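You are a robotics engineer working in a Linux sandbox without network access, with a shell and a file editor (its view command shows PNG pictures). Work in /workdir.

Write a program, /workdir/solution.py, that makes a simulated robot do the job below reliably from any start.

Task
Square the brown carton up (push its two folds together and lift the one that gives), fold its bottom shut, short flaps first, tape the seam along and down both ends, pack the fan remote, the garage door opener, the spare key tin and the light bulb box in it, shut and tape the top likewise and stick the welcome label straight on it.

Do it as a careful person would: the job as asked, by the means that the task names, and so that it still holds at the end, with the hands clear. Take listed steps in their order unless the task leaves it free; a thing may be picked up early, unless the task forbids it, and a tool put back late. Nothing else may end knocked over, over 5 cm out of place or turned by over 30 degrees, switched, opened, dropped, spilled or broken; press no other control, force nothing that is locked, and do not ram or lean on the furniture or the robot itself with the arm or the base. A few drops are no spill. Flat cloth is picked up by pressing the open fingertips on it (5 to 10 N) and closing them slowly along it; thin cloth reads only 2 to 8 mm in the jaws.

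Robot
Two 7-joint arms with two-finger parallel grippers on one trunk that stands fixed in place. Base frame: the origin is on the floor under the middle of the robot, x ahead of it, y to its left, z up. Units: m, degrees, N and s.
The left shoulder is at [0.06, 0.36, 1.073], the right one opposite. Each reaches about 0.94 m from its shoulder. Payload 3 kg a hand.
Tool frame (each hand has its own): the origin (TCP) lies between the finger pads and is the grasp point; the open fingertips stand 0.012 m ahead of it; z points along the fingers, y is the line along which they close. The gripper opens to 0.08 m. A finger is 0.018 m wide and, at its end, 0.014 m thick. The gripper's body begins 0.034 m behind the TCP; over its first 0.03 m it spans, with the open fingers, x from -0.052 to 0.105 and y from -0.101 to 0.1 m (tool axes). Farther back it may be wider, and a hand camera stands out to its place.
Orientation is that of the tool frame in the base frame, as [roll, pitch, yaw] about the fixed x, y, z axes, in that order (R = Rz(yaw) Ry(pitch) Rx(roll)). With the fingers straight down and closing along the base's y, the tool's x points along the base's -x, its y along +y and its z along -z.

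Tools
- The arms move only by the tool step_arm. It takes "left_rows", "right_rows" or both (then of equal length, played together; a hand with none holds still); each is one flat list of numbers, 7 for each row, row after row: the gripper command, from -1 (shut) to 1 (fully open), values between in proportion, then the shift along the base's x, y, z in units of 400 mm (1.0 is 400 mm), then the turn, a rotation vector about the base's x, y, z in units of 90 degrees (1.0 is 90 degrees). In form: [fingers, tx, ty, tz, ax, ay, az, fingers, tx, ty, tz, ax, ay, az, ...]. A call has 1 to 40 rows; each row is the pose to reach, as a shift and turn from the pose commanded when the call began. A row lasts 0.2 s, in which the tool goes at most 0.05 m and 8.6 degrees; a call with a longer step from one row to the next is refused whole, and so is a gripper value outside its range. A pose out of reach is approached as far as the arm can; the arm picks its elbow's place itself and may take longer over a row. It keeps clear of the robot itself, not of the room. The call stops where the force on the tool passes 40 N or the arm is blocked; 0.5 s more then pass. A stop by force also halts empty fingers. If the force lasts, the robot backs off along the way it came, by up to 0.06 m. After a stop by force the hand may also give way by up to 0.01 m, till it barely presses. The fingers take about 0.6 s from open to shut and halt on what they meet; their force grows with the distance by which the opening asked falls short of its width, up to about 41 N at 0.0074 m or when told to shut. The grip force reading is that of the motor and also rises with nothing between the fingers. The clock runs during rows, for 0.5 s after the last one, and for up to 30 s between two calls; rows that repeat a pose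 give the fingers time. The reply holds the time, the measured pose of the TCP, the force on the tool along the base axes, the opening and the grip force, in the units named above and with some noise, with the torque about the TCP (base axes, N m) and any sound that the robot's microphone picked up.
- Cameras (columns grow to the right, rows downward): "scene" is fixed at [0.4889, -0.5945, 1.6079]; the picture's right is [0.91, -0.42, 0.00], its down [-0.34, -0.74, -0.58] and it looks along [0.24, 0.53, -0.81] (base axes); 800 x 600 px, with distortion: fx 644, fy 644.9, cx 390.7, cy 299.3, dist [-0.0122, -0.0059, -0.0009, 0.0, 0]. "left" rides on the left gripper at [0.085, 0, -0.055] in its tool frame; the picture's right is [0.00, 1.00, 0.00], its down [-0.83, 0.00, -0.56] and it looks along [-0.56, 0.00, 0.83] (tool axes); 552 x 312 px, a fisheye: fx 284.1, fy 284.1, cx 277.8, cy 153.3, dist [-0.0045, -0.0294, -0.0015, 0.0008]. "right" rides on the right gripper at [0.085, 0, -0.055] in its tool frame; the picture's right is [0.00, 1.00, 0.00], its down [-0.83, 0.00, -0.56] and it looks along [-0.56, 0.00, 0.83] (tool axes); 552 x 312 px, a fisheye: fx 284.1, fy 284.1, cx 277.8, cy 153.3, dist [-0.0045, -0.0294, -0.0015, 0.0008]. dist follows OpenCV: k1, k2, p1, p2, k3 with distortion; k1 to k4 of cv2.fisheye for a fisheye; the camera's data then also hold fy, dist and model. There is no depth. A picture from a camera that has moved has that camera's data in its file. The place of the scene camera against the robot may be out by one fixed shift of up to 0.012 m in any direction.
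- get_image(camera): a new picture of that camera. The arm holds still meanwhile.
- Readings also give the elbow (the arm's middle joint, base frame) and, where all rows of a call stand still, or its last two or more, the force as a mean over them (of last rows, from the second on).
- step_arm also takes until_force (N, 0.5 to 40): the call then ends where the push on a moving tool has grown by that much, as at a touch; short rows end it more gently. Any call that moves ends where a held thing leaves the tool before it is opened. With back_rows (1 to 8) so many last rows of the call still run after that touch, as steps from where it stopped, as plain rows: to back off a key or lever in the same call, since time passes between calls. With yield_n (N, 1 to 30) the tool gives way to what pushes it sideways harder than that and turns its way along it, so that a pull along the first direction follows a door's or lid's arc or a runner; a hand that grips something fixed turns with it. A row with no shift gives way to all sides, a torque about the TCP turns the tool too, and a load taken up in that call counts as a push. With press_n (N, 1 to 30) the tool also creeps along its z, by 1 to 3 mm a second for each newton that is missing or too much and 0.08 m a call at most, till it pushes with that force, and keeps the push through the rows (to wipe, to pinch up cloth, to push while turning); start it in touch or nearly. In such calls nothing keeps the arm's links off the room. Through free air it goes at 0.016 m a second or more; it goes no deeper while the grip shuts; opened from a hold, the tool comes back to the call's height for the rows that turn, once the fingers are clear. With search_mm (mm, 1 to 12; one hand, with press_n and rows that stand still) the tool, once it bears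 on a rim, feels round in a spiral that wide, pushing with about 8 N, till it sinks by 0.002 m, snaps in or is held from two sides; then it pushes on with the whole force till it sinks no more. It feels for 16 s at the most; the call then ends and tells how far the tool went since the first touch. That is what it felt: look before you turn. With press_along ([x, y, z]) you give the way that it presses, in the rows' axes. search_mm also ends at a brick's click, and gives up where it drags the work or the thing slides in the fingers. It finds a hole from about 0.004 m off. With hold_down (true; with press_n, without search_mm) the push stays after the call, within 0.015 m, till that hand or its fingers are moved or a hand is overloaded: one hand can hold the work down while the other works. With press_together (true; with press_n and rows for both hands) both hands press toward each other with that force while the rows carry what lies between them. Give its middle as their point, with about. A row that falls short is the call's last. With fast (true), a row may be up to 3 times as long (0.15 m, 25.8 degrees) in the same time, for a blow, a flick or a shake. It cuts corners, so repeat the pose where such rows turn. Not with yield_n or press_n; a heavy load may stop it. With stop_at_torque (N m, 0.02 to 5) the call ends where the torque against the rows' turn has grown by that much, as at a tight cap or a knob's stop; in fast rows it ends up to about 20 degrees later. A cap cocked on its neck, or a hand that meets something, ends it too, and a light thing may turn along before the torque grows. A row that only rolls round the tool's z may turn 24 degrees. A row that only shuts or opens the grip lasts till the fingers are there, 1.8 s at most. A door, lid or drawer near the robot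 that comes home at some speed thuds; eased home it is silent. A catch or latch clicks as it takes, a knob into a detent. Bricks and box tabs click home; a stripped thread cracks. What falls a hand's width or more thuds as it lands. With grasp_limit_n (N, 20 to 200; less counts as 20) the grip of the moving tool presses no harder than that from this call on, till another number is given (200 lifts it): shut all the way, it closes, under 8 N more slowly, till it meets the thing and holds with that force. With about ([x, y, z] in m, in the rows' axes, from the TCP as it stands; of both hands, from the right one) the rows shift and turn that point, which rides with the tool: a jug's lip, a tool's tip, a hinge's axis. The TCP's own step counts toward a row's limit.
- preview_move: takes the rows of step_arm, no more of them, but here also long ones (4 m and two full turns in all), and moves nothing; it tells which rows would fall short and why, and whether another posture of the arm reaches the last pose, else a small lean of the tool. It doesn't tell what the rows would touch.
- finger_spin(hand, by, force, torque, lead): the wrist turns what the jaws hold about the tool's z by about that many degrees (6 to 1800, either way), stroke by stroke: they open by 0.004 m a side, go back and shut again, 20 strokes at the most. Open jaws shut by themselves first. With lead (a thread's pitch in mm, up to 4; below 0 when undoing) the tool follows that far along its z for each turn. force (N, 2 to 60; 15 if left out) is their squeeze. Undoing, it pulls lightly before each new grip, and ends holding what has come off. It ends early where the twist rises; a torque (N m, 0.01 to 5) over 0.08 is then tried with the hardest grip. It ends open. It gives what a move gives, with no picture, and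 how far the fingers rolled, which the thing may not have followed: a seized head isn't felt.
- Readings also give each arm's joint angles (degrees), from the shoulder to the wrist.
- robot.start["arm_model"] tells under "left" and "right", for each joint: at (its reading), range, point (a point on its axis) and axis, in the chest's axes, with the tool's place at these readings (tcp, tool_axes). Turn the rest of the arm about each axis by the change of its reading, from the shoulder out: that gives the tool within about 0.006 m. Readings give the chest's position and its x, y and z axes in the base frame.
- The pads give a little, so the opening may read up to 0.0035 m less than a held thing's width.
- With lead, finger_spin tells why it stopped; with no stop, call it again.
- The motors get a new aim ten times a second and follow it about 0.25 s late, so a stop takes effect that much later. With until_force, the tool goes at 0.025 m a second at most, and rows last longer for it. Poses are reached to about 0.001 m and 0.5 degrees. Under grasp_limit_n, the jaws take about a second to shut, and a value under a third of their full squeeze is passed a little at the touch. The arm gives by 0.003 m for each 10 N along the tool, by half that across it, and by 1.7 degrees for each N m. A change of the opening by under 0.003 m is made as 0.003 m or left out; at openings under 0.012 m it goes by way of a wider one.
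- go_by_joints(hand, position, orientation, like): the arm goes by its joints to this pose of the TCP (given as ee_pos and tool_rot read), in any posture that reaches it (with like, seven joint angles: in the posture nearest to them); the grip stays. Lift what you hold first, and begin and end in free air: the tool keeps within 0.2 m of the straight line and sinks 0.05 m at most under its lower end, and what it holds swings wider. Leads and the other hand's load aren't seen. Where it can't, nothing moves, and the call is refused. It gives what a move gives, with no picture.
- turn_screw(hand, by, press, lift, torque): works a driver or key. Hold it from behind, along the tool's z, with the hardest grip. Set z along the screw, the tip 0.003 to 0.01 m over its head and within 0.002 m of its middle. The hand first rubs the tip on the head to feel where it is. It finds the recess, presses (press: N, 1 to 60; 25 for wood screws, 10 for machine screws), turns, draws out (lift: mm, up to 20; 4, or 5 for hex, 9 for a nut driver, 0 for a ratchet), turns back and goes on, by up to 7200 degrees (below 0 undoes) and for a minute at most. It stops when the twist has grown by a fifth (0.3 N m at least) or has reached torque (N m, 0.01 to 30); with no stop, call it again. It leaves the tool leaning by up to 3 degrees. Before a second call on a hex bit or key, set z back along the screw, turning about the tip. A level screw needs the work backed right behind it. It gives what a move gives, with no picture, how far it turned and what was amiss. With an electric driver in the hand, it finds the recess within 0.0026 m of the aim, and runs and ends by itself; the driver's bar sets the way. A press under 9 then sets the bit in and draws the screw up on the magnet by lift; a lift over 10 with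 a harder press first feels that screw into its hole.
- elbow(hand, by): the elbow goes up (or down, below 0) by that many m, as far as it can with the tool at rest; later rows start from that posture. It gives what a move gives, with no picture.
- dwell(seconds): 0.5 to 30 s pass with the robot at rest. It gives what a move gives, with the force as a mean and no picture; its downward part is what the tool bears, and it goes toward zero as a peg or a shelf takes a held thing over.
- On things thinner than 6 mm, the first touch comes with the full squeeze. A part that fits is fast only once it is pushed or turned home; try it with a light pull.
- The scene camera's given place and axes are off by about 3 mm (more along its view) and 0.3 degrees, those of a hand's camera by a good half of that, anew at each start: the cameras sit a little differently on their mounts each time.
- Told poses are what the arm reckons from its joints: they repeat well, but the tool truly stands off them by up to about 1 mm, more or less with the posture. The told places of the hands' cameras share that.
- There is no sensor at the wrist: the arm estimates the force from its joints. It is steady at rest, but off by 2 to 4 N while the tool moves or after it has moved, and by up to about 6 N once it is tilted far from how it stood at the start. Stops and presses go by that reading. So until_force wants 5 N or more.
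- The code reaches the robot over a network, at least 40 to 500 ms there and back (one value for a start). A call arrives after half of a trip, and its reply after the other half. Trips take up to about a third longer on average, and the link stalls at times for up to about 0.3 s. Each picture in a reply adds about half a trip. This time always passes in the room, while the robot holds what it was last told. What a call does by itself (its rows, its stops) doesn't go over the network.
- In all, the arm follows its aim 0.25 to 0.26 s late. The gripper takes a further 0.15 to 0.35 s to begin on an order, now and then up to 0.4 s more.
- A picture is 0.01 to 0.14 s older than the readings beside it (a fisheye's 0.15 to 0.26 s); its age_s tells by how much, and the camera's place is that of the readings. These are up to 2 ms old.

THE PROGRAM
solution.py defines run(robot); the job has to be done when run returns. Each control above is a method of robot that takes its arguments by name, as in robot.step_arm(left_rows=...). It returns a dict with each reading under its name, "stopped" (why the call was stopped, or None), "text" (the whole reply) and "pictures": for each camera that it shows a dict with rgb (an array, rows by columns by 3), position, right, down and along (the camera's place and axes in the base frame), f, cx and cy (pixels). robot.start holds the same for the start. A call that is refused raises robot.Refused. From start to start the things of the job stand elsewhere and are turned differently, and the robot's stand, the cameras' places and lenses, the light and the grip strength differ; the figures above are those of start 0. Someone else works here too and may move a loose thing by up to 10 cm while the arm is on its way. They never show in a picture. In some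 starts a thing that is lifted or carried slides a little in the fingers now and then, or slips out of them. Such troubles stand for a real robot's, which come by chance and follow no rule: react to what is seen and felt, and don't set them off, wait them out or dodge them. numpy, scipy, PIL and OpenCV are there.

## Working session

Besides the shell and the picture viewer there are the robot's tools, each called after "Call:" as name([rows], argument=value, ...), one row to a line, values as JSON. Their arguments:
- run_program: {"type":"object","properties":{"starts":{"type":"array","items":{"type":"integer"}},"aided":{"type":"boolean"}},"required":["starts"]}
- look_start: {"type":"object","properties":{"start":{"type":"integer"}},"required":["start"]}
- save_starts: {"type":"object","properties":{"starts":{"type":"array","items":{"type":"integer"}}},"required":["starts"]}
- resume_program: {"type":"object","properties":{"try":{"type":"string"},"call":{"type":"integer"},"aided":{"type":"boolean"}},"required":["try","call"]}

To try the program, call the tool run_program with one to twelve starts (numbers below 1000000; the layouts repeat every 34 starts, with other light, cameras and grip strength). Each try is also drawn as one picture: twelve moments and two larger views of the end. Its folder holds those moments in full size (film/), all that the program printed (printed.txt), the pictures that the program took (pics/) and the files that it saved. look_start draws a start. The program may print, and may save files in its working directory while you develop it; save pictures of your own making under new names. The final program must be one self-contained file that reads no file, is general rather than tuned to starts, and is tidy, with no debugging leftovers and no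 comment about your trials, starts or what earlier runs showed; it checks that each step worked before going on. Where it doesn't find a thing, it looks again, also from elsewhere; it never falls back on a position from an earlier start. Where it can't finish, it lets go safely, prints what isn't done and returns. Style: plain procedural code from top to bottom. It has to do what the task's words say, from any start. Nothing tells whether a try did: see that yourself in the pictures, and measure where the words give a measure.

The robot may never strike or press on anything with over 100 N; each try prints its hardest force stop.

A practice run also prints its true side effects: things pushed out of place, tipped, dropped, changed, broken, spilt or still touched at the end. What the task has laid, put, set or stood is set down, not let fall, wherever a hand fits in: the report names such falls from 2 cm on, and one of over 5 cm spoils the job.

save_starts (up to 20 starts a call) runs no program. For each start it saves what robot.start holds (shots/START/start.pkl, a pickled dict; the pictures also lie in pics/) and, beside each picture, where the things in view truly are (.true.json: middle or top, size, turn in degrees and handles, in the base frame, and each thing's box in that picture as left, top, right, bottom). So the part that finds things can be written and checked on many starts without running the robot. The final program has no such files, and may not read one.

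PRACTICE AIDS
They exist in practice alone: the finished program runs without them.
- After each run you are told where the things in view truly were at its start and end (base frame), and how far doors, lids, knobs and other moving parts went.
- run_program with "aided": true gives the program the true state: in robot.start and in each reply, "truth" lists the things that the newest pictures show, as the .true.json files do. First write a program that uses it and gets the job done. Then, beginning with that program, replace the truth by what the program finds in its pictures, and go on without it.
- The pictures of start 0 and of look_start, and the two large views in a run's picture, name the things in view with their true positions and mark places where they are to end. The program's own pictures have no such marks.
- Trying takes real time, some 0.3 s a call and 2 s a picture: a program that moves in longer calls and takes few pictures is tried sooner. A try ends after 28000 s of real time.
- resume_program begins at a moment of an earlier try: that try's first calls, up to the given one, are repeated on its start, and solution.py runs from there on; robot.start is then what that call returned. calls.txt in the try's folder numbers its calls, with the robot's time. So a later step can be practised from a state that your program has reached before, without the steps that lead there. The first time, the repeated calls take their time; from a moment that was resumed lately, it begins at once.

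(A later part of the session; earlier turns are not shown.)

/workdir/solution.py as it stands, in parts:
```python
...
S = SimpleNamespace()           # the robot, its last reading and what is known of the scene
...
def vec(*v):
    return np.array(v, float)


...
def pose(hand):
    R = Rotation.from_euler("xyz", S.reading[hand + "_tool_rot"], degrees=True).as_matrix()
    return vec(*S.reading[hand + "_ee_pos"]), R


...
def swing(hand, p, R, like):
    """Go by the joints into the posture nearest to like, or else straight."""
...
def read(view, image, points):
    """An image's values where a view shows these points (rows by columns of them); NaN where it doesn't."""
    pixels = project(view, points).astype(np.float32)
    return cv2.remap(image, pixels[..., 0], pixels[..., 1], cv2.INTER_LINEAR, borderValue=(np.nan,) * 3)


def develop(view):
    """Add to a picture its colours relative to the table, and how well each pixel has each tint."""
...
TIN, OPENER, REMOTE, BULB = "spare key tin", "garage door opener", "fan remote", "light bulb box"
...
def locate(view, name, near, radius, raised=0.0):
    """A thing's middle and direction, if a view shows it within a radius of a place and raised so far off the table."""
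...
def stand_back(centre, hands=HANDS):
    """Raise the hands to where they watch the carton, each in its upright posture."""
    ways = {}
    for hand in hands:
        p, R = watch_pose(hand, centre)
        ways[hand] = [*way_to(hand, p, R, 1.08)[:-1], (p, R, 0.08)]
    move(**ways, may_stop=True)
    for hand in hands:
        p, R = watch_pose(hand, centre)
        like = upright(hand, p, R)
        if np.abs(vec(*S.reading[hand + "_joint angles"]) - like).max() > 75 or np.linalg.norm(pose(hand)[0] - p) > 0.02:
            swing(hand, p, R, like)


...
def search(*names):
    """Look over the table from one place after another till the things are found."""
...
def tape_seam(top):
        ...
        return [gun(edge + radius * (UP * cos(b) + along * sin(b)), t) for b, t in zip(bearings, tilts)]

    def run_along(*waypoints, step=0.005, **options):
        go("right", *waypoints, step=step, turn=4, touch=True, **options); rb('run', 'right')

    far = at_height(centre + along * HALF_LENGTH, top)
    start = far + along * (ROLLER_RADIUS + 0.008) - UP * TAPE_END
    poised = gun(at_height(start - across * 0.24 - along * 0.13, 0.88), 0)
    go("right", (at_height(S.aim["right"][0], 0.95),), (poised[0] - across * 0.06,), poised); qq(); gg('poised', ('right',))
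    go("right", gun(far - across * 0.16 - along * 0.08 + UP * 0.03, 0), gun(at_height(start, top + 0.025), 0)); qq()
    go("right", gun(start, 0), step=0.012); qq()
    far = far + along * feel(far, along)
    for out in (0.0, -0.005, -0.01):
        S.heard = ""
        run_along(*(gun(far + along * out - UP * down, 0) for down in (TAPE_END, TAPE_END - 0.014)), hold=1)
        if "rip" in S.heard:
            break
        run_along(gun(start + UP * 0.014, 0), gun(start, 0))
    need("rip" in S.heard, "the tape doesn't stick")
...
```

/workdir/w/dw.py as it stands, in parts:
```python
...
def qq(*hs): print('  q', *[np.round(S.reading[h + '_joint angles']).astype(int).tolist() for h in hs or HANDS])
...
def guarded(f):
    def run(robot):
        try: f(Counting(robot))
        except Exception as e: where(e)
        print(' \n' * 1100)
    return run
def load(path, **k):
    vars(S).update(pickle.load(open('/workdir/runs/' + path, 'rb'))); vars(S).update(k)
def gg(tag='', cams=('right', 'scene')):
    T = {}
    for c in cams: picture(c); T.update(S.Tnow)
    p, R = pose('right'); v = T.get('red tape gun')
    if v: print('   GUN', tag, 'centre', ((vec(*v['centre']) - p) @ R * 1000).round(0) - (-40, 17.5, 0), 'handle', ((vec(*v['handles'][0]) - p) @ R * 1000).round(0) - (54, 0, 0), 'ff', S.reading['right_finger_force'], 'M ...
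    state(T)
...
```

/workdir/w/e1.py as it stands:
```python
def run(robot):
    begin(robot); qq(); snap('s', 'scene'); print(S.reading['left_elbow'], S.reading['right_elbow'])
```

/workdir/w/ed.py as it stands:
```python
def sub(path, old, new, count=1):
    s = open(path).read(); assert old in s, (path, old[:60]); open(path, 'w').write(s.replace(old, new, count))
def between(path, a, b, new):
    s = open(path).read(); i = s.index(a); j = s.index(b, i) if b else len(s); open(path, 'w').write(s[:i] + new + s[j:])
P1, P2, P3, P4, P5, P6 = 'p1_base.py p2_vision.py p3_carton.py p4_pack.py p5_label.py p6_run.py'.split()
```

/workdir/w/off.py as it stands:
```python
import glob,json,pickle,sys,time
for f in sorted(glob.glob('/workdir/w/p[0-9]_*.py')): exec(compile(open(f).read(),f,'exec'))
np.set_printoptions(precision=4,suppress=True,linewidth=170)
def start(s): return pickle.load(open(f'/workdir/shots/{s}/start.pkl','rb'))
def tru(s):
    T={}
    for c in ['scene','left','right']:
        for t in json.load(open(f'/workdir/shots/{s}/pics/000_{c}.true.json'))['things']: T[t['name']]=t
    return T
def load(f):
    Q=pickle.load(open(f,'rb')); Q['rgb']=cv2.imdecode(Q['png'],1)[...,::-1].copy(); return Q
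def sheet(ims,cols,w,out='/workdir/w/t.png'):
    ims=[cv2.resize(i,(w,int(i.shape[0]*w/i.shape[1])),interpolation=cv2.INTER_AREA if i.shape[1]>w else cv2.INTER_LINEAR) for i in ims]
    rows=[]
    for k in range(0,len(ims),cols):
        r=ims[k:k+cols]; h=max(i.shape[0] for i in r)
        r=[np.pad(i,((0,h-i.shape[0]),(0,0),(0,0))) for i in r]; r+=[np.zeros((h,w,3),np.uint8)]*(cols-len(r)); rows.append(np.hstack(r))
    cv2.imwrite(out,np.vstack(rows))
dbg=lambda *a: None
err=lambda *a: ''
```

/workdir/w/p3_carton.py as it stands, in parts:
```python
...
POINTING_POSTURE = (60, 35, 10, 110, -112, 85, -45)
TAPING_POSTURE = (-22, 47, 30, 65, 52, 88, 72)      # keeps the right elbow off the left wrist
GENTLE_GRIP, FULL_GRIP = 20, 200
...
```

```bash
cd /workdir/w; cat > /tmp/e.py <<'EOF'
exec(open('/workdir/w/ed.py').read())
sub(P3, "TAPING_POSTURE = (-22, 47, 30, 65, 52, 88, 72) ", "TAPING_POSTURE = (-41, 43, 20, 73, 48, 107, 57) ")
sub(P3, """(poised[0] - across * 0.06,), poised); qq(); gg('poised', ('right',))
""", """(poised[0] - across * 0.06,), poised)
    swing("right", *poised, TAPING_POSTURE); qq(); gg('poised', ('right',))
""")
sub(P3, """        if np.abs(vec(*S.reading[hand + "_joint angles"]) - like).max() > 75 or np.linalg.norm(pose(hand)[0] - p) > 0.02:
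""", """        drift = np.abs(vec(*S.reading[hand + "_joint angles"]) - like)
        if drift.max() > 75 or drift[2] > 25 or np.linalg.norm(pose(hand)[0] - p) > 0.02:
""")
EOF
python /tmp/e.py
cat > strip.py <<'EOF'
"""Build the final file: the parts without their dev calls."""
import glob, re
NAMES = 'rb|qq|dbg|gg|tt|where|boxerr|stage'
def cut(line):
    while True:
        m = re.search(r'(^\s*|; )(%s)\(' % NAMES, line)
        if not m: return line
        i, depth = m.end(), 1
        while depth:
            depth += {'(': 1, ')': -1}.get(line[i], 0); i += 1
        if m[1] == '; ': line = line[:m.start()] + line[i:]
        elif line[i:i + 2] == '; ': line = m[1] + line[i + 2:]
        else: return None
parts = []
for f in sorted(glob.glob('/workdir/w/p[0-9]_*.py')):
    parts.append('\n'.join(l for l in map(cut, open(f).read().rstrip('\n').split('\n')) if l is not None))
open('/workdir/solution.py', 'w').write('\n\n\n'.join(parts) + '\n')
EOF
cat > mk.sh <<'EOF'
#!/bin/bash
cd /workdir/w; parts=$(ls p[0-9]_*.py)
if [ "$1" = final ]; then python strip.py; else (cat $parts dw.py ${1:-e1.py}; echo "run = guarded(run)") > ../solution.py; fi
python -m pyflakes ../solution.py 2>/dev/null | grep -v redefinition | head; python -c "import ast;ast.parse(open('/workdir/solution.py').read())"
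EOF
./mk.sh final; grep -nE ";" ../solution.py | grep -v '"""' | cut -c1-140 | head; wc ../solution.py; python -m pyflakes --version
cat > s12.py <<'EOF'
exec(open('/workdir/w/off.py').read())
from multiprocessing import Pool
def job(f):
    Q=load(f); t=Q['truth'].get(BULB); out=[]
    global dbg
    dbg=lambda *a: out.append(a)
    V=develop(Q); r=locate(V,BULB,vec(.65,.08,0),.26)
    return f[14:],out[0][2],t and np.round((out[0][3]-t['centre'][:2])*1e3,1)
with Pool(2) as p:
    for r in p.map(job,sorted(glob.glob('/workdir/runs/088_*/v001_*.pkl')+glob.glob('/workdir/runs/088_start96/v00[2-6]_*.pkl'))): print(*r)
EOF
python s12.py
```

```text
378:    shape gives the corners of its convex parts; reaches are the ranges, in pixels, of the searches for the edge.
858:    of its crease; level is the offset from there.
 1517  8970 68338 ../solution.py
088_start126/v001_left.pkl sure 1.04 [-0.7 -0.2]
088_start50/v001_left.pkl sure 1.00 [-0.1 -1.2]
088_start57/v001_left.pkl sure 0.96 [ 0.6 -2.9]
088_start64/v001_left.pkl sure 1.03 [-1.8  2.8]
088_start66/v001_left.pkl sure 1.00 [ 1.  -0.9]
088_start71/v001_left.pkl sure 0.94 [-0.8  2.8]
088_start85/v001_left.pkl sure 1.00 [ 2.  -1.9]
088_start96/v001_left.pkl sure 0.92 [-0.1 -0.3]
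088_start96/v002_right.pkl sure 0.91 [-1.4  5.7]
088_start96/v003_left.pkl sure 0.91 [ 0.2 -0.7]
088_start96/v004_left.pkl sure 0.95 [-1.   0.2]
088_start96/v005_right.pkl sure 0.00 [-30.  11.]
088_start96/v006_right.pkl sure 0.00 [-291. -196.]
python3.13: No module named pyflakes
```

```bash
cd /workdir/w; echo > e1.py; ./mk.sh
```

```text
(no output)
```

Call:
run_program(starts=[137,141,142,144,145,146,147,148,149,96], aided=true)

```text
start 137: the program ran to its end; ended at 1417 s after 612 calls; force stops 0; side effects: none; picture: runs/090_start137/film.png
truly, at the start (base frame, m): brown carton middle [0.615, -0.16, 0.742], turned -90.0 degrees; fan remote middle [0.487, 0.071, 0.75], turned 138.0 degrees; brown carton inside top [0.57, -0.16, 0.823], turned -90.0 degrees; garage door opener middle [0.532, 0.177, 0.75], turned -49.0 degrees; spare key tin middle [0.65, 0.02, 0.752], turned 2.0 degrees; light bulb box middle [0.65, 0.159, 0.759], turned 104.0 degrees; welcome label middle [0.755, 0.08, 0.815], turned -90.0 degrees; brown carton left bottom flap middle [0.528, -0.13, 0.748], turned to 0.0 degrees (shut 90.0, open 0.0); brown carton front bottom flap middle [0.524, -0.16, 0.742], turned to 0.0 degrees (shut 90.0, open 0.0); brown carton left wall middle [0.615, -0.13, 0.748], turned to 2.0 degrees (shut 90.0, open 0.0); brown carton back bottom flap middle [0.524, -0.32, 0.751], turned to 0.0 degrees (shut 90.0, open 0.0); brown carton right bottom flap middle [0.528, -0.35, 0.745], turned to -0.0 degrees (shut 90.0, open 0.0); brown carton back wall middle [0.615, -0.32, 0.751], turned to 178.0 degrees (shut 90.0, open 0.0); brown carton right wall middle [0.615, -0.35, 0.745], turned to 2.0 degrees (shut 90.0, open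 0.0); brown carton left top flap middle [0.702, -0.13, 0.748], turned to 0.0 degrees (shut 90.0, open 0.0); globe bulb middle [0.53, 0.438, 0.772], turned -90.0 degrees
truly, at the end (base frame, m): brown carton middle [0.602, -0.157, 0.792], turned 9.0 degrees; welcome label middle [0.608, -0.201, 0.845], turned -81.0 degrees; red tape gun middle [0.641, -0.521, 0.769], turned 10.0 degrees; brown carton back top flap middle [0.618, -0.279, 0.843], turned to 90.1 degrees (shut 90.0, open 0.0); brown carton back wall middle [0.625, -0.319, 0.792], turned to 89.0 degrees (shut 90.0, open 0.0); brown carton left top flap middle [0.543, -0.25, 0.839], turned to 90.2 degrees (shut 90.0, open 0.0); brown carton right top flap middle [0.683, -0.226, 0.839], turned to 90.5 degrees (shut 90.0, open 0.0); brown carton left wall middle [0.503, -0.256, 0.792], turned to 91.0 degrees (shut 90.0, open 0.0); brown carton front top flap middle [0.608, -0.198, 0.843], turned to 90.2 degrees (shut 90.0, open 0.0); brown carton back bottom flap middle [0.618, -0.279, 0.742], turned to 90.0 degrees (shut 90.0, open 0.0); globe bulb middle [0.53, 0.438, 0.772], turned -90.0 degrees; brown carton right wall middle [0.724, -0.221, 0.792], turned to 91.0 degrees (shut 90.0, open 0.0); finial nut middle [0.53, 0.482, 0.774], turned -90.0 degrees; center post middle [0.53, 0.525, 0.791], turned -90.0 degrees; small parts holder middle [0.53, 0.525, 0.75], turned -90.0 degrees
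truly, parts that move: brown carton left bottom flap turns from 90 (shut) to 0 (open) degrees: 0 at the start, 0 to 151.2 on the way, 89.7 at the end; brown carton front bottom flap turns from 90 (shut) to 0 (open) degrees: 0 at the start, -0.2 to 90.4 on the way, 90 at the end; brown carton left wall turns from 90 (shut) to 0 (open) degrees: 2 at the start, 2 to 135 on the way, 91 at the end; brown carton back bottom flap turns from 90 (shut) to 0 (open) degrees: 0 at the start, 0 to 90.4 on the way, 90 at the end; brown carton right bottom flap turns from 90 (shut) to 0 (open) degrees: -0 at the start, -0 to 150.7 on the way, 89.7 at the end; brown carton back wall turns from 90 (shut) to 0 (open) degrees: 178 at the start, 45 to 178 on the way, 89 at the end; brown carton right wall turns from 90 (shut) to 0 (open) degrees: 2 at the start, 2 to 135 on the way, 91 at the end; brown carton left top flap turns from 90 (shut) to 0 (open) degrees: 0 at the start, 0 to 150.7 on the way, 90.2 at the end
l {'centre': [0.608, -0.201, 0.845], 'size': [0.076, 0.114, 0.0], 'yaw': -81.0, 'tilt': 0, 'foot_top_z': [0.845, 0.846]}
===== 10 putting the tape gun back t1409 call 609
  pic 118 right
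   locate tape gun sure 0.96 [ 0.6423 -0.5197] 10.3 err [1.3 1.3] 0.3
The carton is packed, taped and labelled.

start 141: the program ran to its end; ended at 1199 s after 532 calls; force stops 0; side effects: none; picture: runs/090_start141/film.png
truly, at the start (base frame, m): brown carton middle [0.615, -0.21, 0.742], turned -90.0 degrees; fan remote middle [0.503, -0.007, 0.75], turned 177.0 degrees; brown carton inside top [0.57, -0.21, 0.823], turned -90.0 degrees; garage door opener middle [0.618, 0.149, 0.75], turned -17.0 degrees; spare key tin middle [0.664, -0.041, 0.752], turned -93.0 degrees; light bulb box middle [0.465, 0.107, 0.759], turned 69.0 degrees; welcome label middle [0.755, 0.03, 0.815], turned -90.0 degrees; brown carton back bottom flap middle [0.524, -0.37, 0.751], turned to 0.0 degrees (shut 90.0, open 0.0); brown carton back wall middle [0.615, -0.37, 0.751], turned to 178.0 degrees (shut 90.0, open 0.0); brown carton back top flap middle [0.706, -0.37, 0.751], turned to 0.0 degrees (shut 90.0, open 0.0); brown carton front bottom flap middle [0.524, -0.21, 0.742], turned to 0.0 degrees (shut 90.0, open 0.0); brown carton left bottom flap middle [0.528, -0.18, 0.748], turned to 0.0 degrees (shut 90.0, open 0.0); brown carton left wall middle [0.615, -0.18, 0.748], turned to 2.0 degrees (shut 90.0, open 0.0); red tape gun middle [0.639, -0.571, 0.769], turned 10.0 degrees; brown carton front top flap middle [0.706, -0.21, 0.742], turned to 0.0 degrees (shut 90.0, open 0.0); brown carton left top flap middle [0.703, -0.18, 0.748], turned to 0.0 degrees (shut 90.0, open 0.0)
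truly, at the end (base frame, m): brown carton middle [0.615, -0.085, 0.792], turned -4.0 degrees; brown carton inside top [0.609, -0.166, 0.748], turned -4.0 degrees; welcome label middle [0.609, -0.127, 0.845], turned -93.0 degrees; red tape gun middle [0.642, -0.571, 0.769], turned 10.0 degrees; globe bulb middle [0.53, 0.388, 0.772], turned -90.0 degrees; brown carton back wall middle [0.604, -0.248, 0.792], turned to 90.0 degrees (shut 90.0, open 0.0); brown carton back top flap middle [0.606, -0.208, 0.843], turned to 90.3 degrees (shut 90.0, open 0.0); finial nut middle [0.53, 0.432, 0.774], turned -90.0 degrees; center post middle [0.53, 0.475, 0.791], turned -90.0 degrees; small parts holder middle [0.53, 0.475, 0.75], turned -90.0 degrees; brown carton right top flap middle [0.68, -0.171, 0.839], turned to 90.0 degrees (shut 90.0, open 0.0); trim ring middle [0.53, 0.518, 0.764], turned -90.0 degrees; brown carton left top flap middle [0.538, -0.162, 0.839], turned to 90.0 degrees (shut 90.0, open 0.0); brown carton back bottom flap middle [0.606, -0.208, 0.742], turned to 90.0 degrees (shut 90.0, open 0.0)
truly, parts that move: brown carton back bottom flap turns from 90 (shut) to 0 (open) degrees: 0 at the start, 0 to 90.4 on the way, 90 at the end; brown carton back wall turns from 90 (shut) to 0 (open) degrees: 178 at the start, 45 to 178 on the way, 90 at the end; brown carton back top flap turns from 90 (shut) to 0 (open) degrees: 0 at the start, -2.9 to 90.4 on the way, 90.3 at the end; brown carton front bottom flap turns from 90 (shut) to 0 (open) degrees: 0 at the start, -0.3 to 90.4 on the way, 90 at the end; brown carton left bottom flap turns from 90 (shut) to 0 (open) degrees: 0 at the start, 0 to 150.9 on the way, 89.8 at the end; brown carton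 left wall turns from 90 (shut) to 0 (open) degrees: 2 at the start, 2 to 135 on the way, 90 at the end; brown carton front top flap turns from 90 (shut) to 0 (open) degrees: 0 at the start, -2.8 to 90.4 on the way, 90.3 at the end; brown carton left top flap turns from 90 (shut) to 0 (open) degrees: 0 at the start, 0 to 150.2 on the way, 90 at the end
UN put centre [ 1.   0.5 12. ] handle [ -3.   1. -14.] ff 29.0 M [0.0, 0.42, -0.03]  bbf=90 btf=90.3 bw=90
set t1194 |r [0.604, -0.595, 0.769] F[-2.0, 0.6, 0.5] w0.0598
  pic 106 right
   locate tape gun sure 0.92 [ 0.6424 -0.572 ] 10.4 err [ 0.4 -1. ] 0.4
The carton is packed, taped and labelled.

start 142: the program ran to its end; ended at 1128 s after 484 calls; force stops 0; side effects: none; picture: runs/090_start142/film.png
truly, at the start (base frame, m): brown carton middle [0.59, -0.216, 0.742], turned -84.0 degrees; fan remote middle [0.555, -0.053, 0.75], turned -10.0 degrees; brown carton inside top [0.546, -0.22, 0.823], turned -84.0 degrees; garage door opener middle [0.497, 0.113, 0.75], turned -137.0 degrees; spare key tin middle [0.69, -0.038, 0.752], turned -167.0 degrees; light bulb box middle [0.624, 0.054, 0.759], turned 173.0 degrees; welcome label middle [0.726, 0.107, 0.815], turned -94.0 degrees; label feeder middle [0.752, 0.105, 0.777], turned -94.0 degrees; brown carton back wall middle [0.607, -0.375, 0.751], turned to 178.0 degrees (shut 90.0, open 0.0); globe bulb middle [0.53, 0.388, 0.772], turned -90.0 degrees; brown carton back bottom flap middle [0.516, -0.384, 0.751], turned to 0.0 degrees (shut 90.0, open 0.0); brown carton back top flap middle [0.698, -0.365, 0.751], turned to 0.0 degrees (shut 90.0, open 0.0); brown carton front bottom flap middle [0.5, -0.225, 0.742], turned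 to 0.0 degrees (shut 90.0, open 0.0); finial nut middle [0.53, 0.432, 0.774], turned -90.0 degrees; brown carton left wall middle [0.587, -0.186, 0.748], turned to 2.0 degrees (shut 90.0, open 0.0); brown carton left bottom flap middle [0.5, -0.195, 0.748], turned to 0.0 degrees (shut 90.0, open 0.0)
truly, at the end (base frame, m): brown carton middle [0.598, -0.159, 0.792], turned 9.0 degrees; garage door opener middle [0.618, -0.284, 0.754], turned 99.0 degrees; light bulb box middle [0.609, -0.225, 0.806], turned -81.0 degrees; welcome label middle [0.726, 0.107, 0.815], turned -94.0 degrees; brown carton back top flap middle [0.619, -0.294, 0.874], turned to 40.9 degrees (shut 90.0, open 0.0); red tape gun middle [0.774, -0.54, 0.767], turned -148.0 degrees; brown carton back wall middle [0.623, -0.321, 0.793], turned to 89.4 degrees (shut 90.0, open 0.0); brown carton left top flap middle [0.54, -0.252, 0.839], turned to 89.8 degrees (shut 90.0, open 0.0)
truly, parts that move: brown carton back wall turns from 90 (shut) to 0 (open) degrees: 178 at the start, 45.3 to 178 on the way, 89.4 at the end; brown carton back bottom flap turns from 90 (shut) to 0 (open) degrees: 0 at the start, 0 to 90.3 on the way, 90 at the end; brown carton back top flap turns from 90 (shut) to 0 (open) degrees: 0 at the start, -3 to 72 on the way, 40.9 at the end; brown carton front bottom flap turns from 90 (shut) to 0 (open) degrees: 0 at the start, -0.2 to 90.4 on the way, 89.9 at the end; brown carton left wall turns from 90 (shut) to 0 (open) degrees: 2 at the start, 2 to 134.7 on the way, 90.6 at the end; brown carton left bottom flap turns from 90 (shut) to 0 (open) degrees: 0 at the start, 0 to 150.7 on the way, 89.7 at the end; brown carton left top flap turns from 90 (shut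) to 0 (open) degrees: 0 at the start, 0 to 150 on the way, 89.8 at the end; brown carton front top flap turns from 90 (shut) to 0 (open) degrees: 0 at the start, -3 to 71.4 on the way, 40.5 at the end
]
 t1122 |l [0.42, 0.3, 1.12] F[1.1, 1.0, 0.4] w0.0796 |r [0.62, -0.559, 1.047] F[-0.4, 4.9, 1.7] w0.0799
  q [31, -37, -19, 144, -12, 71, 20] [-15, 9, -4, 111, 0, 60, 56]
Stopped: the tape gun can't be found. Not done: shutting and taping the top, sticking the label on, putting the tape gun back.

start 144: the program ran to its end; ended at 1132 s after 489 calls; force stops 0; side effects: none; picture: runs/090_start144/film.png
truly, at the start (base frame, m): brown carton middle [0.619, -0.122, 0.742], turned -75.0 degrees; fan remote middle [0.628, 0.153, 0.75], turned -2.0 degrees; brown carton inside top [0.576, -0.134, 0.823], turned -75.0 degrees; garage door opener middle [0.51, 0.198, 0.75], turned 69.0 degrees; spare key tin middle [0.556, 0.056, 0.752], turned -43.0 degrees; light bulb box middle [0.713, 0.216, 0.759], turned -176.0 degrees; welcome label middle [0.759, 0.098, 0.815], turned -85.0 degrees; brown carton left bottom flap middle [0.527, -0.116, 0.748], turned to 0.0 degrees (shut 90.0, open 0.0); brown carton front bottom flap middle [0.531, -0.146, 0.742], turned to 0.0 degrees (shut 90.0, open 0.0); brown carton left wall middle [0.611, -0.093, 0.748], turned to 2.0 degrees (shut 90.0, open 0.0); label feeder middle [0.785, 0.1, 0.777], turned -85.0 degrees; brown carton back bottom flap middle [0.573, -0.301, 0.751], turned to 0.0 degrees (shut 90.0, open 0.0); brown carton back wall middle [0.661, -0.277, 0.751], turned to 178.0 degrees (shut 90.0, open 0.0); brown carton left top flap middle [0.696, -0.07, 0.748], turned to 0.0 degrees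 (shut 90.0, open 0.0); brown carton right bottom flap middle [0.585, -0.329, 0.745], turned to -0.0 degrees (shut 90.0, open 0.0); brown carton front top flap middle [0.707, -0.098, 0.742], turned to 0.0 degrees (shut 90.0, open 0.0)
truly, at the end (base frame, m): brown carton middle [0.604, -0.155, 0.792], turned 9.0 degrees; welcome label middle [0.611, -0.197, 0.845], turned -81.0 degrees; brown carton back top flap middle [0.621, -0.277, 0.843], turned to 90.3 degrees (shut 90.0, open 0.0); red tape gun middle [0.636, -0.463, 0.769], turned 1.0 degrees; brown carton back wall middle [0.627, -0.317, 0.792], turned to 89.3 degrees (shut 90.0, open 0.0); brown carton left top flap middle [0.545, -0.248, 0.839], turned to 90.6 degrees (shut 90.0, open 0.0); brown carton right top flap middle [0.686, -0.225, 0.839], turned to 90.0 degrees (shut 90.0, open 0.0); brown carton left wall middle [0.505, -0.253, 0.792], turned to 90.7 degrees (shut 90.0, open 0.0); brown carton front top flap middle [0.61, -0.196, 0.843], turned to 90.3 degrees (shut 90.0, open 0.0); brown carton right wall middle [0.726, -0.22, 0.792], turned to 90.7 degrees (shut 90.0, open 0.0)
truly, parts that move: brown carton left bottom flap turns from 90 (shut) to 0 (open) degrees: 0 at the start, 0 to 150.8 on the way, 89.8 at the end; brown carton front bottom flap turns from 90 (shut) to 0 (open) degrees: 0 at the start, -0.2 to 90.4 on the way, 90 at the end; brown carton left wall turns from 90 (shut) to 0 (open) degrees: 2 at the start, 2 to 134.7 on the way, 90.7 at the end; brown carton back bottom flap turns from 90 (shut) to 0 (open) degrees: 0 at the start, -0.1 to 90.4 on the way, 90 at the end; brown carton back wall turns from 90 (shut) to 0 (open) degrees: 178 at the start, 45.3 to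 178 on the way, 89.3 at the end; brown carton left top flap turns from 90 (shut) to 0 (open) degrees: 0 at the start, 0 to 151.2 on the way, 90.6 at the end; brown carton right bottom flap turns from 90 (shut) to 0 (open) degrees: -0 at the start, -0 to 150.2 on the way, 89.8 at the end; brown carton front top flap turns from 90 (shut) to 0 (open) degrees: 0 at the start, -2.7 to 90.4 on the way, 90.3 at the end
bel {'centre': [0.611, -0.197, 0.845], 'size': [0.076, 0.114, 0.0], 'yaw': -81.0, 'tilt': 0, 'foot_top_z': [0.844, 0.845]}
===== 10 putting the tape gun back t1126 call 486
  pic 96 right
   locate tape gun sure 0.98 [ 0.6372 -0.463 ] 1.2 err [1.2 0. ] 0.2
The carton is packed, taped and labelled.

start 145: the program ran to its end; ended at 1119 s after 488 calls; force stops 0; side effects: none; picture: runs/090_start145/film.png
truly, at the start (base frame, m): brown carton middle [0.673, -0.236, 0.742], turned -126.0 degrees; fan remote middle [0.514, -0.064, 0.75], turned 180.0 degrees; brown carton inside top [0.637, -0.21, 0.823], turned -126.0 degrees; garage door opener middle [0.521, 0.061, 0.75], turned -102.0 degrees; spare key tin middle [0.664, -0.022, 0.752], turned -152.0 degrees; light bulb box middle [0.624, 0.107, 0.759], turned 64.0 degrees; welcome label middle [0.788, 0.017, 0.815], turned -120.0 degrees; brown carton back wall middle [0.58, -0.366, 0.751], turned to 178.0 degrees (shut 90.0, open 0.0); brown carton back bottom flap middle [0.506, -0.312, 0.751], turned to 0.0 degrees (shut 90.0, open 0.0); brown carton right wall middle [0.562, -0.39, 0.745], turned to 2.0 degrees (shut 90.0, open 0.0); brown carton back top flap middle [0.654, -0.419, 0.751], turned to 0.0 degrees (shut 90.0, open 0.0); brown carton right bottom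 flap middle [0.491, -0.339, 0.745], turned to -0.0 degrees (shut 90.0, open 0.0); brown carton left wall middle [0.691, -0.211, 0.748], turned to 2.0 degrees (shut 90.0, open 0.0); brown carton right top flap middle [0.633, -0.441, 0.745], turned to -0.0 degrees (shut 90.0, open 0.0); brown carton front bottom flap middle [0.599, -0.182, 0.742], turned to 0.0 degrees (shut 90.0, open 0.0); brown carton left bottom flap middle [0.62, -0.16, 0.748], turned to 0.0 degrees (shut 90.0, open 0.0)
truly, at the end (base frame, m): brown carton middle [0.606, -0.156, 0.792], turned 8.0 degrees; welcome label middle [0.612, -0.195, 0.845], turned -82.0 degrees; red tape gun middle [0.664, -0.592, 0.769], turned 19.0 degrees; brown carton back wall middle [0.627, -0.319, 0.792], turned to 89.4 degrees (shut 90.0, open 0.0); brown carton back top flap middle [0.622, -0.279, 0.843], turned to 90.3 degrees (shut 90.0, open 0.0); brown carton left top flap middle [0.546, -0.248, 0.839], turned to 90.4 degrees (shut 90.0, open 0.0); brown carton right top flap middle [0.687, -0.227, 0.839], turned to 90.0 degrees (shut 90.0, open 0.0); brown carton left wall middle [0.506, -0.253, 0.792], turned to 90.6 degrees (shut 90.0, open 0.0); brown carton front top flap middle [0.612, -0.197, 0.843], turned to 90.3 degrees (shut 90.0, open 0.0); small parts holder middle [0.53, 0.475, 0.75], turned -90.0 degrees; carton leaflet middle [0.963, -0.392, 0.873], turned -87.0 degrees; brown carton right wall middle [0.727, -0.222, 0.792], turned to 90.6 degrees (shut 90.0, open 0.0)
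truly, parts that move: brown carton back wall turns from 90 (shut) to 0 (open) degrees: 178 at the start, 45.4 to 178 on the way, 89.4 at the end; brown carton back bottom flap turns from 90 (shut) to 0 (open) degrees: 0 at the start, -0.1 to 90.4 on the way, 90.1 at the end; brown carton right wall turns from 90 (shut) to 0 (open) degrees: 2 at the start, 2 to 134.6 on the way, 90.6 at the end; brown carton back top flap turns from 90 (shut) to 0 (open) degrees: 0 at the start, -2.8 to 90.4 on the way, 90.3 at the end; brown carton right bottom flap turns from 90 (shut) to 0 (open) degrees: -0 at the start, -0 to 150.4 on the way, 89.8 at the end; brown carton left wall turns from 90 (shut) to 0 (open) degrees: 2 at the start, 2 to 134.6 on the way, 90.6 at the end; brown carton right top flap turns from 90 (shut) to 0 (open) degrees: -0 at the start, -0 to 150.2 on the way, 90 at the end; brown carton front bottom flap turns from 90 (shut) to 0 (open) degrees: 0 at the start, -0.2 to 90.4 on the way, 90 at the end
 {'centre': [0.612, -0.195, 0.845], 'size': [0.076, 0.114, 0.0], 'yaw': -82.0, 'tilt': 0, 'foot_top_z': [0.844, 0.845]}
===== 10 putting the tape gun back t1111 call 485
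  pic 95 right
   locate tape gun sure 0.98 [ 0.6615 -0.5922] 19.7 err [-2.5 -0.2] 0.7
The carton is packed, taped and labelled.

start 146: the program ran to its end; ended at 1372 s after 517 calls; force stops 0; side effects: none; picture: runs/090_start146/film.png
truly, at the start (base frame, m): brown carton middle [0.749, -0.214, 0.742], turned -90.0 degrees; fan remote middle [0.611, 0.053, 0.75], turned -176.0 degrees; brown carton inside top [0.704, -0.214, 0.823], turned -90.0 degrees; garage door opener middle [0.721, 0.132, 0.75], turned 4.0 degrees; spare key tin middle [0.73, -0.044, 0.752], turned 5.0 degrees; light bulb box middle [0.619, -0.012, 0.759], turned -3.0 degrees; welcome label middle [0.854, 0.008, 0.815], turned -97.0 degrees; brown carton back bottom flap middle [0.657, -0.374, 0.751], turned to 0.0 degrees (shut 90.0, open 0.0); brown carton right bottom flap middle [0.661, -0.404, 0.745], turned to -0.0 degrees (shut 90.0, open 0.0); brown carton front bottom flap middle [0.658, -0.214, 0.742], turned to 0.0 degrees (shut 90.0, open 0.0); brown carton back wall middle [0.749, -0.374, 0.751], turned to 178.0 degrees (shut 90.0, open 0.0); brown carton left bottom flap middle [0.661, -0.184, 0.748], turned to 0.0 degrees (shut 90.0, open 0.0); brown carton right wall middle [0.749, -0.405, 0.745], turned to 2.0 degrees (shut 90.0, open 0.0); globe bulb middle [0.63, 0.388, 0.772], turned -90.0 degrees; red tape gun middle [0.715, -0.572, 0.769], turned 5.0 degrees; finial nut middle [0.63, 0.432, 0.774], turned -90.0 degrees
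truly, at the end (base frame, m): brown carton middle [0.6, -0.157, 0.792], turned 10.0 degrees; welcome label middle [0.606, -0.197, 0.845], turned -81.0 degrees; red tape gun middle [0.718, -0.574, 0.769], turned 6.0 degrees; brown carton back wall middle [0.624, -0.319, 0.792], turned to 88.8 degrees (shut 90.0, open 0.0); brown carton back top flap middle [0.617, -0.278, 0.843], turned to 90.3 degrees (shut 90.0, open 0.0); brown carton left top flap middle [0.542, -0.251, 0.839], turned to 90.7 degrees (shut 90.0, open 0.0); brown carton right top flap middle [0.682, -0.225, 0.839], turned to 90.8 degrees (shut 90.0, open 0.0); brown carton back bottom flap middle [0.617, -0.278, 0.742], turned to 90.1 degrees (shut 90.0, open 0.0); brown carton front top flap middle [0.607, -0.197, 0.843], turned to 90.3 degrees (shut 90.0, open 0.0); brown carton right wall middle [0.722, -0.219, 0.792], turned to 91.2 degrees (shut 90.0, open 0.0); brown carton left wall middle [0.502, -0.257, 0.792], turned to 91.2 degrees (shut 90.0, open 0.0); globe bulb middle [0.63, 0.388, 0.772], turned -90.0 degrees; finial nut middle [0.63, 0.432, 0.774], turned -90.0 degrees; center post middle [0.63, 0.475, 0.791], turned -90.0 degrees
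truly, parts that move: brown carton back bottom flap turns from 90 (shut) to 0 (open) degrees: 0 at the start, 0 to 90.4 on the way, 90.1 at the end; brown carton right bottom flap turns from 90 (shut) to 0 (open) degrees: -0 at the start, -0 to 150.5 on the way, 89.8 at the end; brown carton front bottom flap turns from 90 (shut) to 0 (open) degrees: 0 at the start, 0 to 90.4 on the way, 90 at the end; brown carton back wall turns from 90 (shut) to 0 (open) degrees: 178 at the start, 45 to 178 on the way, 88.8 at the end; brown carton left bottom flap turns from 90 (shut) to 0 (open) degrees: 0 at the start, 0 to 151.3 on the way, 89.8 at the end; brown carton right wall turns from 90 (shut) to 0 (open) degrees: 2 at the start, 2 to 135 on the way, 91.2 at the end; brown carton left wall turns from 90 (shut) to 0 (open) degrees: 2 at the start, 2 to 135 on the way, 91.2 at the end; brown carton left top flap turns from 90 (shut) to 0 (open) degrees: 0 at the start, -0.2 to 151.1 on the way, 90.7 at the end
 {'centre': [0.606, -0.197, 0.845], 'size': [0.076, 0.114, 0.0], 'yaw': -81.0, 'tilt': 0, 'foot_top_z': [0.844, 0.845]}
===== 10 putting the tape gun back t1362 call 514
  pic 102 right
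   locate tape gun sure 0.88 [ 0.7174 -0.5756] 6.0 err [-0.6 -1.6] 0.0
The carton is packed, taped and labelled.

start 147: the program ran to its end; ended at 1288 s after 496 calls; force stops 0; side effects: none; picture: runs/090_start147/film.png
truly, at the start (base frame, m): brown carton middle [0.7, -0.153, 0.742], turned -95.0 degrees; fan remote middle [0.606, 0.086, 0.75], turned 87.0 degrees; brown carton inside top [0.656, -0.149, 0.823], turned -95.0 degrees; garage door opener middle [0.57, 0.24, 0.75], turned 5.0 degrees; spare key tin middle [0.729, 0.047, 0.752], turned 1.0 degrees; light bulb box middle [0.763, 0.153, 0.759], turned 1.0 degrees; welcome label middle [0.881, 0.12, 0.815], turned -82.0 degrees; brown carton back bottom flap middle [0.595, -0.304, 0.751], turned to 0.0 degrees (shut 90.0, open 0.0); brown carton front bottom flap middle [0.609, -0.145, 0.742], turned to 0.0 degrees (shut 90.0, open 0.0); brown carton left bottom flap middle [0.616, -0.115, 0.748], turned to 0.0 degrees (shut 90.0, open 0.0); brown carton right bottom flap middle [0.596, -0.335, 0.745], turned to -0.0 degrees (shut 90.0, open 0.0); brown carton back wall middle [0.686, -0.312, 0.751], turned to 178.0 degrees (shut 90.0, open 0.0); brown carton left wall middle [0.703, -0.123, 0.748], turned to 2.0 degrees (shut 90.0, open 0.0); brown carton right wall middle [0.683, -0.343, 0.745], turned to 2.0 degrees (shut 90.0, open 0.0); globe bulb middle [0.63, 0.488, 0.772], turned -90.0 degrees; brown carton back top flap middle [0.777, -0.321, 0.751], turned to 0.0 degrees (shut 90.0, open 0.0)
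truly, at the end (base frame, m): brown carton middle [0.597, -0.157, 0.792], turned 9.0 degrees; welcome label middle [0.602, -0.199, 0.845], turned -80.0 degrees; red tape gun middle [0.795, -0.503, 0.769], turned 11.0 degrees; brown carton back top flap middle [0.614, -0.279, 0.843], turned to 90.1 degrees (shut 90.0, open 0.0); brown carton back wall middle [0.621, -0.319, 0.792], turned to 88.9 degrees (shut 90.0, open 0.0); brown carton right top flap middle [0.679, -0.226, 0.838], turned to 91.4 degrees (shut 90.0, open 0.0); brown carton left top flap middle [0.539, -0.251, 0.839], turned to 90.4 degrees (shut 90.0, open 0.0); brown carton right wall middle [0.72, -0.22, 0.792], turned to 91.1 degrees (shut 90.0, open 0.0); brown carton front top flap middle [0.604, -0.197, 0.843], turned to 90.3 degrees (shut 90.0, open 0.0); brown carton back bottom flap middle [0.614, -0.279, 0.742], turned to 90.0 degrees (shut 90.0, open 0.0); brown carton left wall middle [0.499, -0.256, 0.792], turned to 91.1 degrees (shut 90.0, open 0.0); globe bulb middle [0.63, 0.488, 0.772], turned -90.0 degrees
truly, parts that move: brown carton back bottom flap turns from 90 (shut) to 0 (open) degrees: 0 at the start, 0 to 90.3 on the way, 90 at the end; brown carton front bottom flap turns from 90 (shut) to 0 (open) degrees: 0 at the start, -0.1 to 90.4 on the way, 90 at the end; brown carton left bottom flap turns from 90 (shut) to 0 (open) degrees: 0 at the start, 0 to 150.3 on the way, 89.8 at the end; brown carton right bottom flap turns from 90 (shut) to 0 (open) degrees: -0 at the start, -0 to 151.6 on the way, 89.8 at the end; brown carton back wall turns from 90 (shut) to 0 (open) degrees: 178 at the start, 45 to 178 on the way, 88.9 at the end; brown carton left wall turns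 from 90 (shut) to 0 (open) degrees: 2 at the start, 2 to 135 on the way, 91.1 at the end; brown carton right wall turns from 90 (shut) to 0 (open) degrees: 2 at the start, 2 to 135 on the way, 91.1 at the end; brown carton back top flap turns from 90 (shut) to 0 (open) degrees: 0 at the start, -2.8 to 90.4 on the way, 90.1 at the end
{'centre': [0.602, -0.199, 0.845], 'size': [0.076, 0.114, 0.0], 'yaw': -80.0, 'tilt': 0, 'foot_top_z': [0.844, 0.845]}
===== 10 putting the tape gun back t1279 call 493
  pic 98 right
   locate tape gun sure 0.85 [ 0.7948 -0.5024] 10.9 err [-0.2  0.6] -0.1
The carton is packed, taped and labelled.

start 148: the program ran to its end; ended at 1206 s after 488 calls; force stops 0; side effects: none; picture: runs/090_start148/film.png
truly, at the start (base frame, m): brown carton middle [0.526, -0.24, 0.742], turned -78.0 degrees; fan remote middle [0.507, -0.011, 0.75], turned -136.0 degrees; brown carton inside top [0.482, -0.249, 0.823], turned -78.0 degrees; garage door opener middle [0.487, 0.128, 0.75], turned -103.0 degrees; spare key tin middle [0.648, -0.039, 0.752], turned -28.0 degrees; light bulb box middle [0.613, 0.088, 0.759], turned -74.0 degrees; welcome label middle [0.8, 0.039, 0.815], turned -67.0 degrees; brown carton back bottom flap middle [0.469, -0.415, 0.751], turned to 0.0 degrees (shut 90.0, open 0.0); brown carton front bottom flap middle [0.436, -0.258, 0.742], turned to 0.0 degrees (shut 90.0, open 0.0); brown carton back wall middle [0.559, -0.396, 0.751], turned to 178.0 degrees (shut 90.0, open 0.0); brown carton left bottom flap middle [0.434, -0.228, 0.748], turned to 0.0 degrees (shut 90.0, open 0.0); brown carton right bottom flap middle [0.479, -0.444, 0.745], turned to -0.0 degrees (shut 90.0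, open 0.0); brown carton left wall middle [0.519, -0.21, 0.748], turned to 2.0 degrees (shut 90.0, open 0.0); brown carton right wall middle [0.565, -0.426, 0.745], turned to 2.0 degrees (shut 90.0, open 0.0); brown carton back top flap middle [0.648, -0.377, 0.751], turned to 0.0 degrees (shut 90.0, open 0.0); brown carton front top flap middle [0.615, -0.221, 0.742], turned to 0.0 degrees (shut 90.0, open 0.0)
truly, at the end (base frame, m): brown carton middle [0.602, -0.156, 0.792], turned 9.0 degrees; welcome label middle [0.611, -0.198, 0.845], turned -81.0 degrees; red tape gun middle [0.708, -0.563, 0.769], turned 16.0 degrees; brown carton back wall middle [0.628, -0.318, 0.792], turned to 90.1 degrees (shut 90.0, open 0.0); brown carton back top flap middle [0.622, -0.278, 0.843], turned to 90.4 degrees (shut 90.0, open 0.0); brown carton left top flap middle [0.545, -0.249, 0.837], turned to 92.6 degrees (shut 90.0, open 0.0); brown carton right top flap middle [0.686, -0.226, 0.837], turned to 92.6 degrees (shut 90.0, open 0.0); globe bulb middle [0.53, 0.388, 0.772], turned -90.0 degrees; finial nut middle [0.53, 0.432, 0.774], turned -90.0 degrees; brown carton front top flap middle [0.609, -0.197, 0.843], turned to 90.4 degrees (shut 90.0, open 0.0); center post middle [0.53, 0.475, 0.791], turned -90.0 degrees; brown carton left wall middle [0.505, -0.255, 0.792], turned to 89.9 degrees (shut 90.0, open 0.0); brown carton right wall middle [0.726, -0.219, 0.792], turned to 89.9 degrees (shut 90.0, open 0.0); small parts holder middle [0.53, 0.475, 0.75], turned -90.0 degrees; trim ring middle [0.53, 0.518, 0.764], turned -90.0 degrees
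truly, parts that move: brown carton back bottom flap turns from 90 (shut) to 0 (open) degrees: 0 at the start, -0.1 to 90.6 on the way, 90 at the end; brown carton front bottom flap turns from 90 (shut) to 0 (open) degrees: 0 at the start, -0.4 to 90.6 on the way, 90 at the end; brown carton back wall turns from 90 (shut) to 0 (open) degrees: 178 at the start, 45 to 178 on the way, 90.1 at the end; brown carton left bottom flap turns from 90 (shut) to 0 (open) degrees: 0 at the start, 0 to 151.3 on the way, 89.8 at the end; brown carton right bottom flap turns from 90 (shut) to 0 (open) degrees: -0 at the start, -0 to 151 on the way, 89.8 at the end; brown carton left wall turns from 90 (shut) to 0 (open) degrees: 2 at the start, 2 to 135 on the way, 89.9 at the end; brown carton right wall turns from 90 (shut) to 0 (open) degrees: 2 at the start, 2 to 135 on the way, 89.9 at the end; brown carton back top flap turns from 90 (shut) to 0 (open) degrees: 0 at the start, -2.9 to 90.6 on the way, 90.4 at the end
el {'centre': [0.611, -0.198, 0.845], 'size': [0.076, 0.114, 0.0], 'yaw': -81.0, 'tilt': 0, 'foot_top_z': [0.844, 0.846]}
===== 10 putting the tape gun back t1197 call 485
  pic 95 right
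   locate tape gun sure 0.94 [ 0.7091 -0.5621] 16.3 err [1.1 0.9] 0.3
The carton is packed, taped and labelled.

start 149: the program ran to its end; ended at 1130 s after 486 calls; force stops 0; side effects: none; picture: runs/090_start149/film.png
truly, at the start (base frame, m): brown carton middle [0.665, -0.11, 0.742], turned -90.0 degrees; fan remote middle [0.566, 0.068, 0.75], turned -150.0 degrees; brown carton inside top [0.62, -0.11, 0.823], turned -90.0 degrees; garage door opener middle [0.513, 0.209, 0.75], turned -78.0 degrees; spare key tin middle [0.7, 0.07, 0.752], turned 2.0 degrees; light bulb box middle [0.695, 0.24, 0.759], turned 180.0 degrees; welcome label middle [0.805, 0.13, 0.815], turned -90.0 degrees; brown carton back bottom flap middle [0.574, -0.27, 0.751], turned to 0.0 degrees (shut 90.0, open 0.0); brown carton front bottom flap middle [0.574, -0.11, 0.742], turned to 0.0 degrees (shut 90.0, open 0.0); brown carton left bottom flap middle [0.578, -0.08, 0.748], turned to 0.0 degrees (shut 90.0, open 0.0); brown carton back wall middle [0.665, -0.27, 0.751], turned to 178.0 degrees (shut 90.0, open 0.0); globe bulb middle [0.58, 0.488, 0.772], turned -90.0 degrees; brown carton left wall middle [0.665, -0.08, 0.748], turned to 2.0 degrees (shut 90.0, open 0.0); label feeder middle [0.831, 0.13, 0.777], turned -90.0 degrees; finial nut middle [0.58, 0.532, 0.774], turned -90.0 degrees; brown carton back top flap middle [0.756, -0.27, 0.751], turned to 0.0 degrees (shut 90.0, open 0.0)
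truly, at the end (base frame, m): brown carton middle [0.602, -0.158, 0.792], turned 8.0 degrees; welcome label middle [0.609, -0.2, 0.845], turned -81.0 degrees; brown carton back top flap middle [0.621, -0.28, 0.843], turned to 90.2 degrees (shut 90.0, open 0.0); red tape gun middle [0.689, -0.47, 0.769], turned 10.0 degrees; brown carton back wall middle [0.627, -0.32, 0.792], turned to 90.4 degrees (shut 90.0, open 0.0); brown carton left top flap middle [0.544, -0.25, 0.839], turned to 90.6 degrees (shut 90.0, open 0.0); brown carton right top flap middle [0.685, -0.229, 0.839], turned to 90.6 degrees (shut 90.0, open 0.0); brown carton front top flap middle [0.608, -0.199, 0.843], turned to 90.3 degrees (shut 90.0, open 0.0); brown carton left wall middle [0.503, -0.256, 0.792], turned to 89.6 degrees (shut 90.0, open 0.0); brown carton right wall middle [0.725, -0.223, 0.792], turned to 89.6 degrees (shut 90.0, open 0.0); brown carton front bottom flap middle [0.608, -0.199, 0.742], turned to 90.0 degrees (shut 90.0, open 0.0)
truly, parts that move: brown carton back bottom flap turns from 90 (shut) to 0 (open) degrees: 0 at the start, 0 to 90.4 on the way, 90 at the end; brown carton front bottom flap turns from 90 (shut) to 0 (open) degrees: 0 at the start, -0.2 to 90.4 on the way, 90 at the end; brown carton left bottom flap turns from 90 (shut) to 0 (open) degrees: 0 at the start, 0 to 151.5 on the way, 89.7 at the end; brown carton back wall turns from 90 (shut) to 0 (open) degrees: 178 at the start, 45 to 178 on the way, 90.4 at the end; brown carton left wall turns from 90 (shut) to 0 (open) degrees: 2 at the start, 2 to 135 on the way, 89.6 at the end; brown carton back top flap turns from 90 (shut) to 0 (open) degrees: 0 at the start, -2.8 to 90.4 on the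 way, 90.2 at the end; brown carton left top flap turns from 90 (shut) to 0 (open) degrees: 0 at the start, 0 to 151.3 on the way, 90.6 at the end; brown carton front top flap turns from 90 (shut) to 0 (open) degrees: 0 at the start, -3.1 to 90.4 on the way, 90.3 at the end
abel {'centre': [0.609, -0.2, 0.845], 'size': [0.076, 0.114, 0.0], 'yaw': -81.0, 'tilt': 0, 'foot_top_z': [0.844, 0.845]}
===== 10 putting the tape gun back t1123 call 483
  pic 95 right
   locate tape gun sure 0.96 [ 0.6897 -0.4681] 10.7 err [0.7 1.9] 0.7
The carton is packed, taped and labelled.

start 96: the program ran to its end; ended at 1589 s after 583 calls; force stops 0; side effects: none; picture: runs/090_start96/film.png
truly, at the start (base frame, m): brown carton middle [0.665, -0.26, 0.742], turned -90.0 degrees; fan remote middle [0.58, -0.08, 0.75], turned -2.0 degrees; brown carton inside top [0.621, -0.26, 0.823], turned -90.0 degrees; garage door opener middle [0.511, 0.099, 0.75], turned 73.0 degrees; spare key tin middle [0.615, 0.096, 0.752], turned -176.0 degrees; light bulb box middle [0.68, 0.015, 0.759], turned -3.0 degrees; welcome label middle [0.805, -0.02, 0.815], turned -90.0 degrees; brown carton back bottom flap middle [0.574, -0.42, 0.751], turned to 0.0 degrees (shut 90.0, open 0.0); brown carton right bottom flap middle [0.578, -0.45, 0.745], turned to -0.0 degrees (shut 90.0, open 0.0); brown carton back wall middle [0.665, -0.42, 0.751], turned to 178.0 degrees (shut 90.0, open 0.0); brown carton right wall middle [0.665, -0.45, 0.745], turned to 2.0 degrees (shut 90.0, open 0.0); brown carton front bottom flap middle [0.574, -0.26, 0.742], turned to 0.0 degrees (shut 90.0, open 0.0); brown carton left bottom flap middle [0.578, -0.23, 0.748], turned to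 0.0 degrees (shut 90.0, open 0.0); globe bulb middle [0.58, 0.338, 0.772], turned -90.0 degrees; brown carton back top flap middle [0.756, -0.42, 0.751], turned to 0.0 degrees (shut 90.0, open 0.0); brown carton right top flap middle [0.753, -0.45, 0.745], turned to -0.0 degrees (shut 90.0, open 0.0)
truly, at the end (base frame, m): brown carton middle [0.597, -0.158, 0.792], turned 10.0 degrees; welcome label middle [0.606, -0.198, 0.845], turned -81.0 degrees; red tape gun middle [0.689, -0.62, 0.769], turned 11.0 degrees; brown carton back wall middle [0.625, -0.319, 0.792], turned to 90.2 degrees (shut 90.0, open 0.0); brown carton back top flap middle [0.618, -0.279, 0.843], turned to 90.4 degrees (shut 90.0, open 0.0); brown carton left top flap middle [0.541, -0.251, 0.838], turned to 91.6 degrees (shut 90.0, open 0.0); brown carton right top flap middle [0.681, -0.227, 0.838], turned to 91.7 degrees (shut 90.0, open 0.0); brown carton back bottom flap middle [0.618, -0.279, 0.742], turned to 90.1 degrees (shut 90.0, open 0.0); brown carton left wall middle [0.501, -0.258, 0.792], turned to 89.8 degrees (shut 90.0, open 0.0); brown carton front top flap middle [0.604, -0.198, 0.843], turned to 90.4 degrees (shut 90.0, open 0.0); brown carton right wall middle [0.721, -0.22, 0.792], turned to 89.8 degrees (shut 90.0, open 0.0)
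truly, parts that move: brown carton back bottom flap turns from 90 (shut) to 0 (open) degrees: 0 at the start, 0 to 90.4 on the way, 90.1 at the end; brown carton right bottom flap turns from 90 (shut) to 0 (open) degrees: -0 at the start, -0 to 151.8 on the way, 89.8 at the end; brown carton back wall turns from 90 (shut) to 0 (open) degrees: 178 at the start, 45 to 178 on the way, 90.2 at the end; brown carton right wall turns from 90 (shut) to 0 (open) degrees: 2 at the start, 2 to 135 on the way, 89.8 at the end; brown carton front bottom flap turns from 90 (shut) to 0 (open) degrees: 0 at the start, -0.2 to 90.5 on the way, 90 at the end; brown carton left bottom flap turns from 90 (shut) to 0 (open) degrees: 0 at the start, 0 to 151.1 on the way, 89.8 at the end; brown carton back top flap turns from 90 (shut) to 0 (open) degrees: 0 at the start, -2.3 to 90.6 on the way, 90.4 at the end; brown carton right top flap turns from 90 (shut) to 0 (open) degrees: -0 at the start, -0 to 151.5 on the way, 91.7 at the end
{'centre': [0.606, -0.198, 0.845], 'size': [0.076, 0.114, 0.0], 'yaw': -81.0, 'tilt': 0, 'foot_top_z': [0.844, 0.846]}
===== 10 putting the tape gun back t1579 call 579
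  pic 115 right
   locate tape gun sure 0.84 [ 0.6878 -0.6196] 11.4 err [-1.2  0.4] 0.4
The carton is packed, taped and labelled.
```

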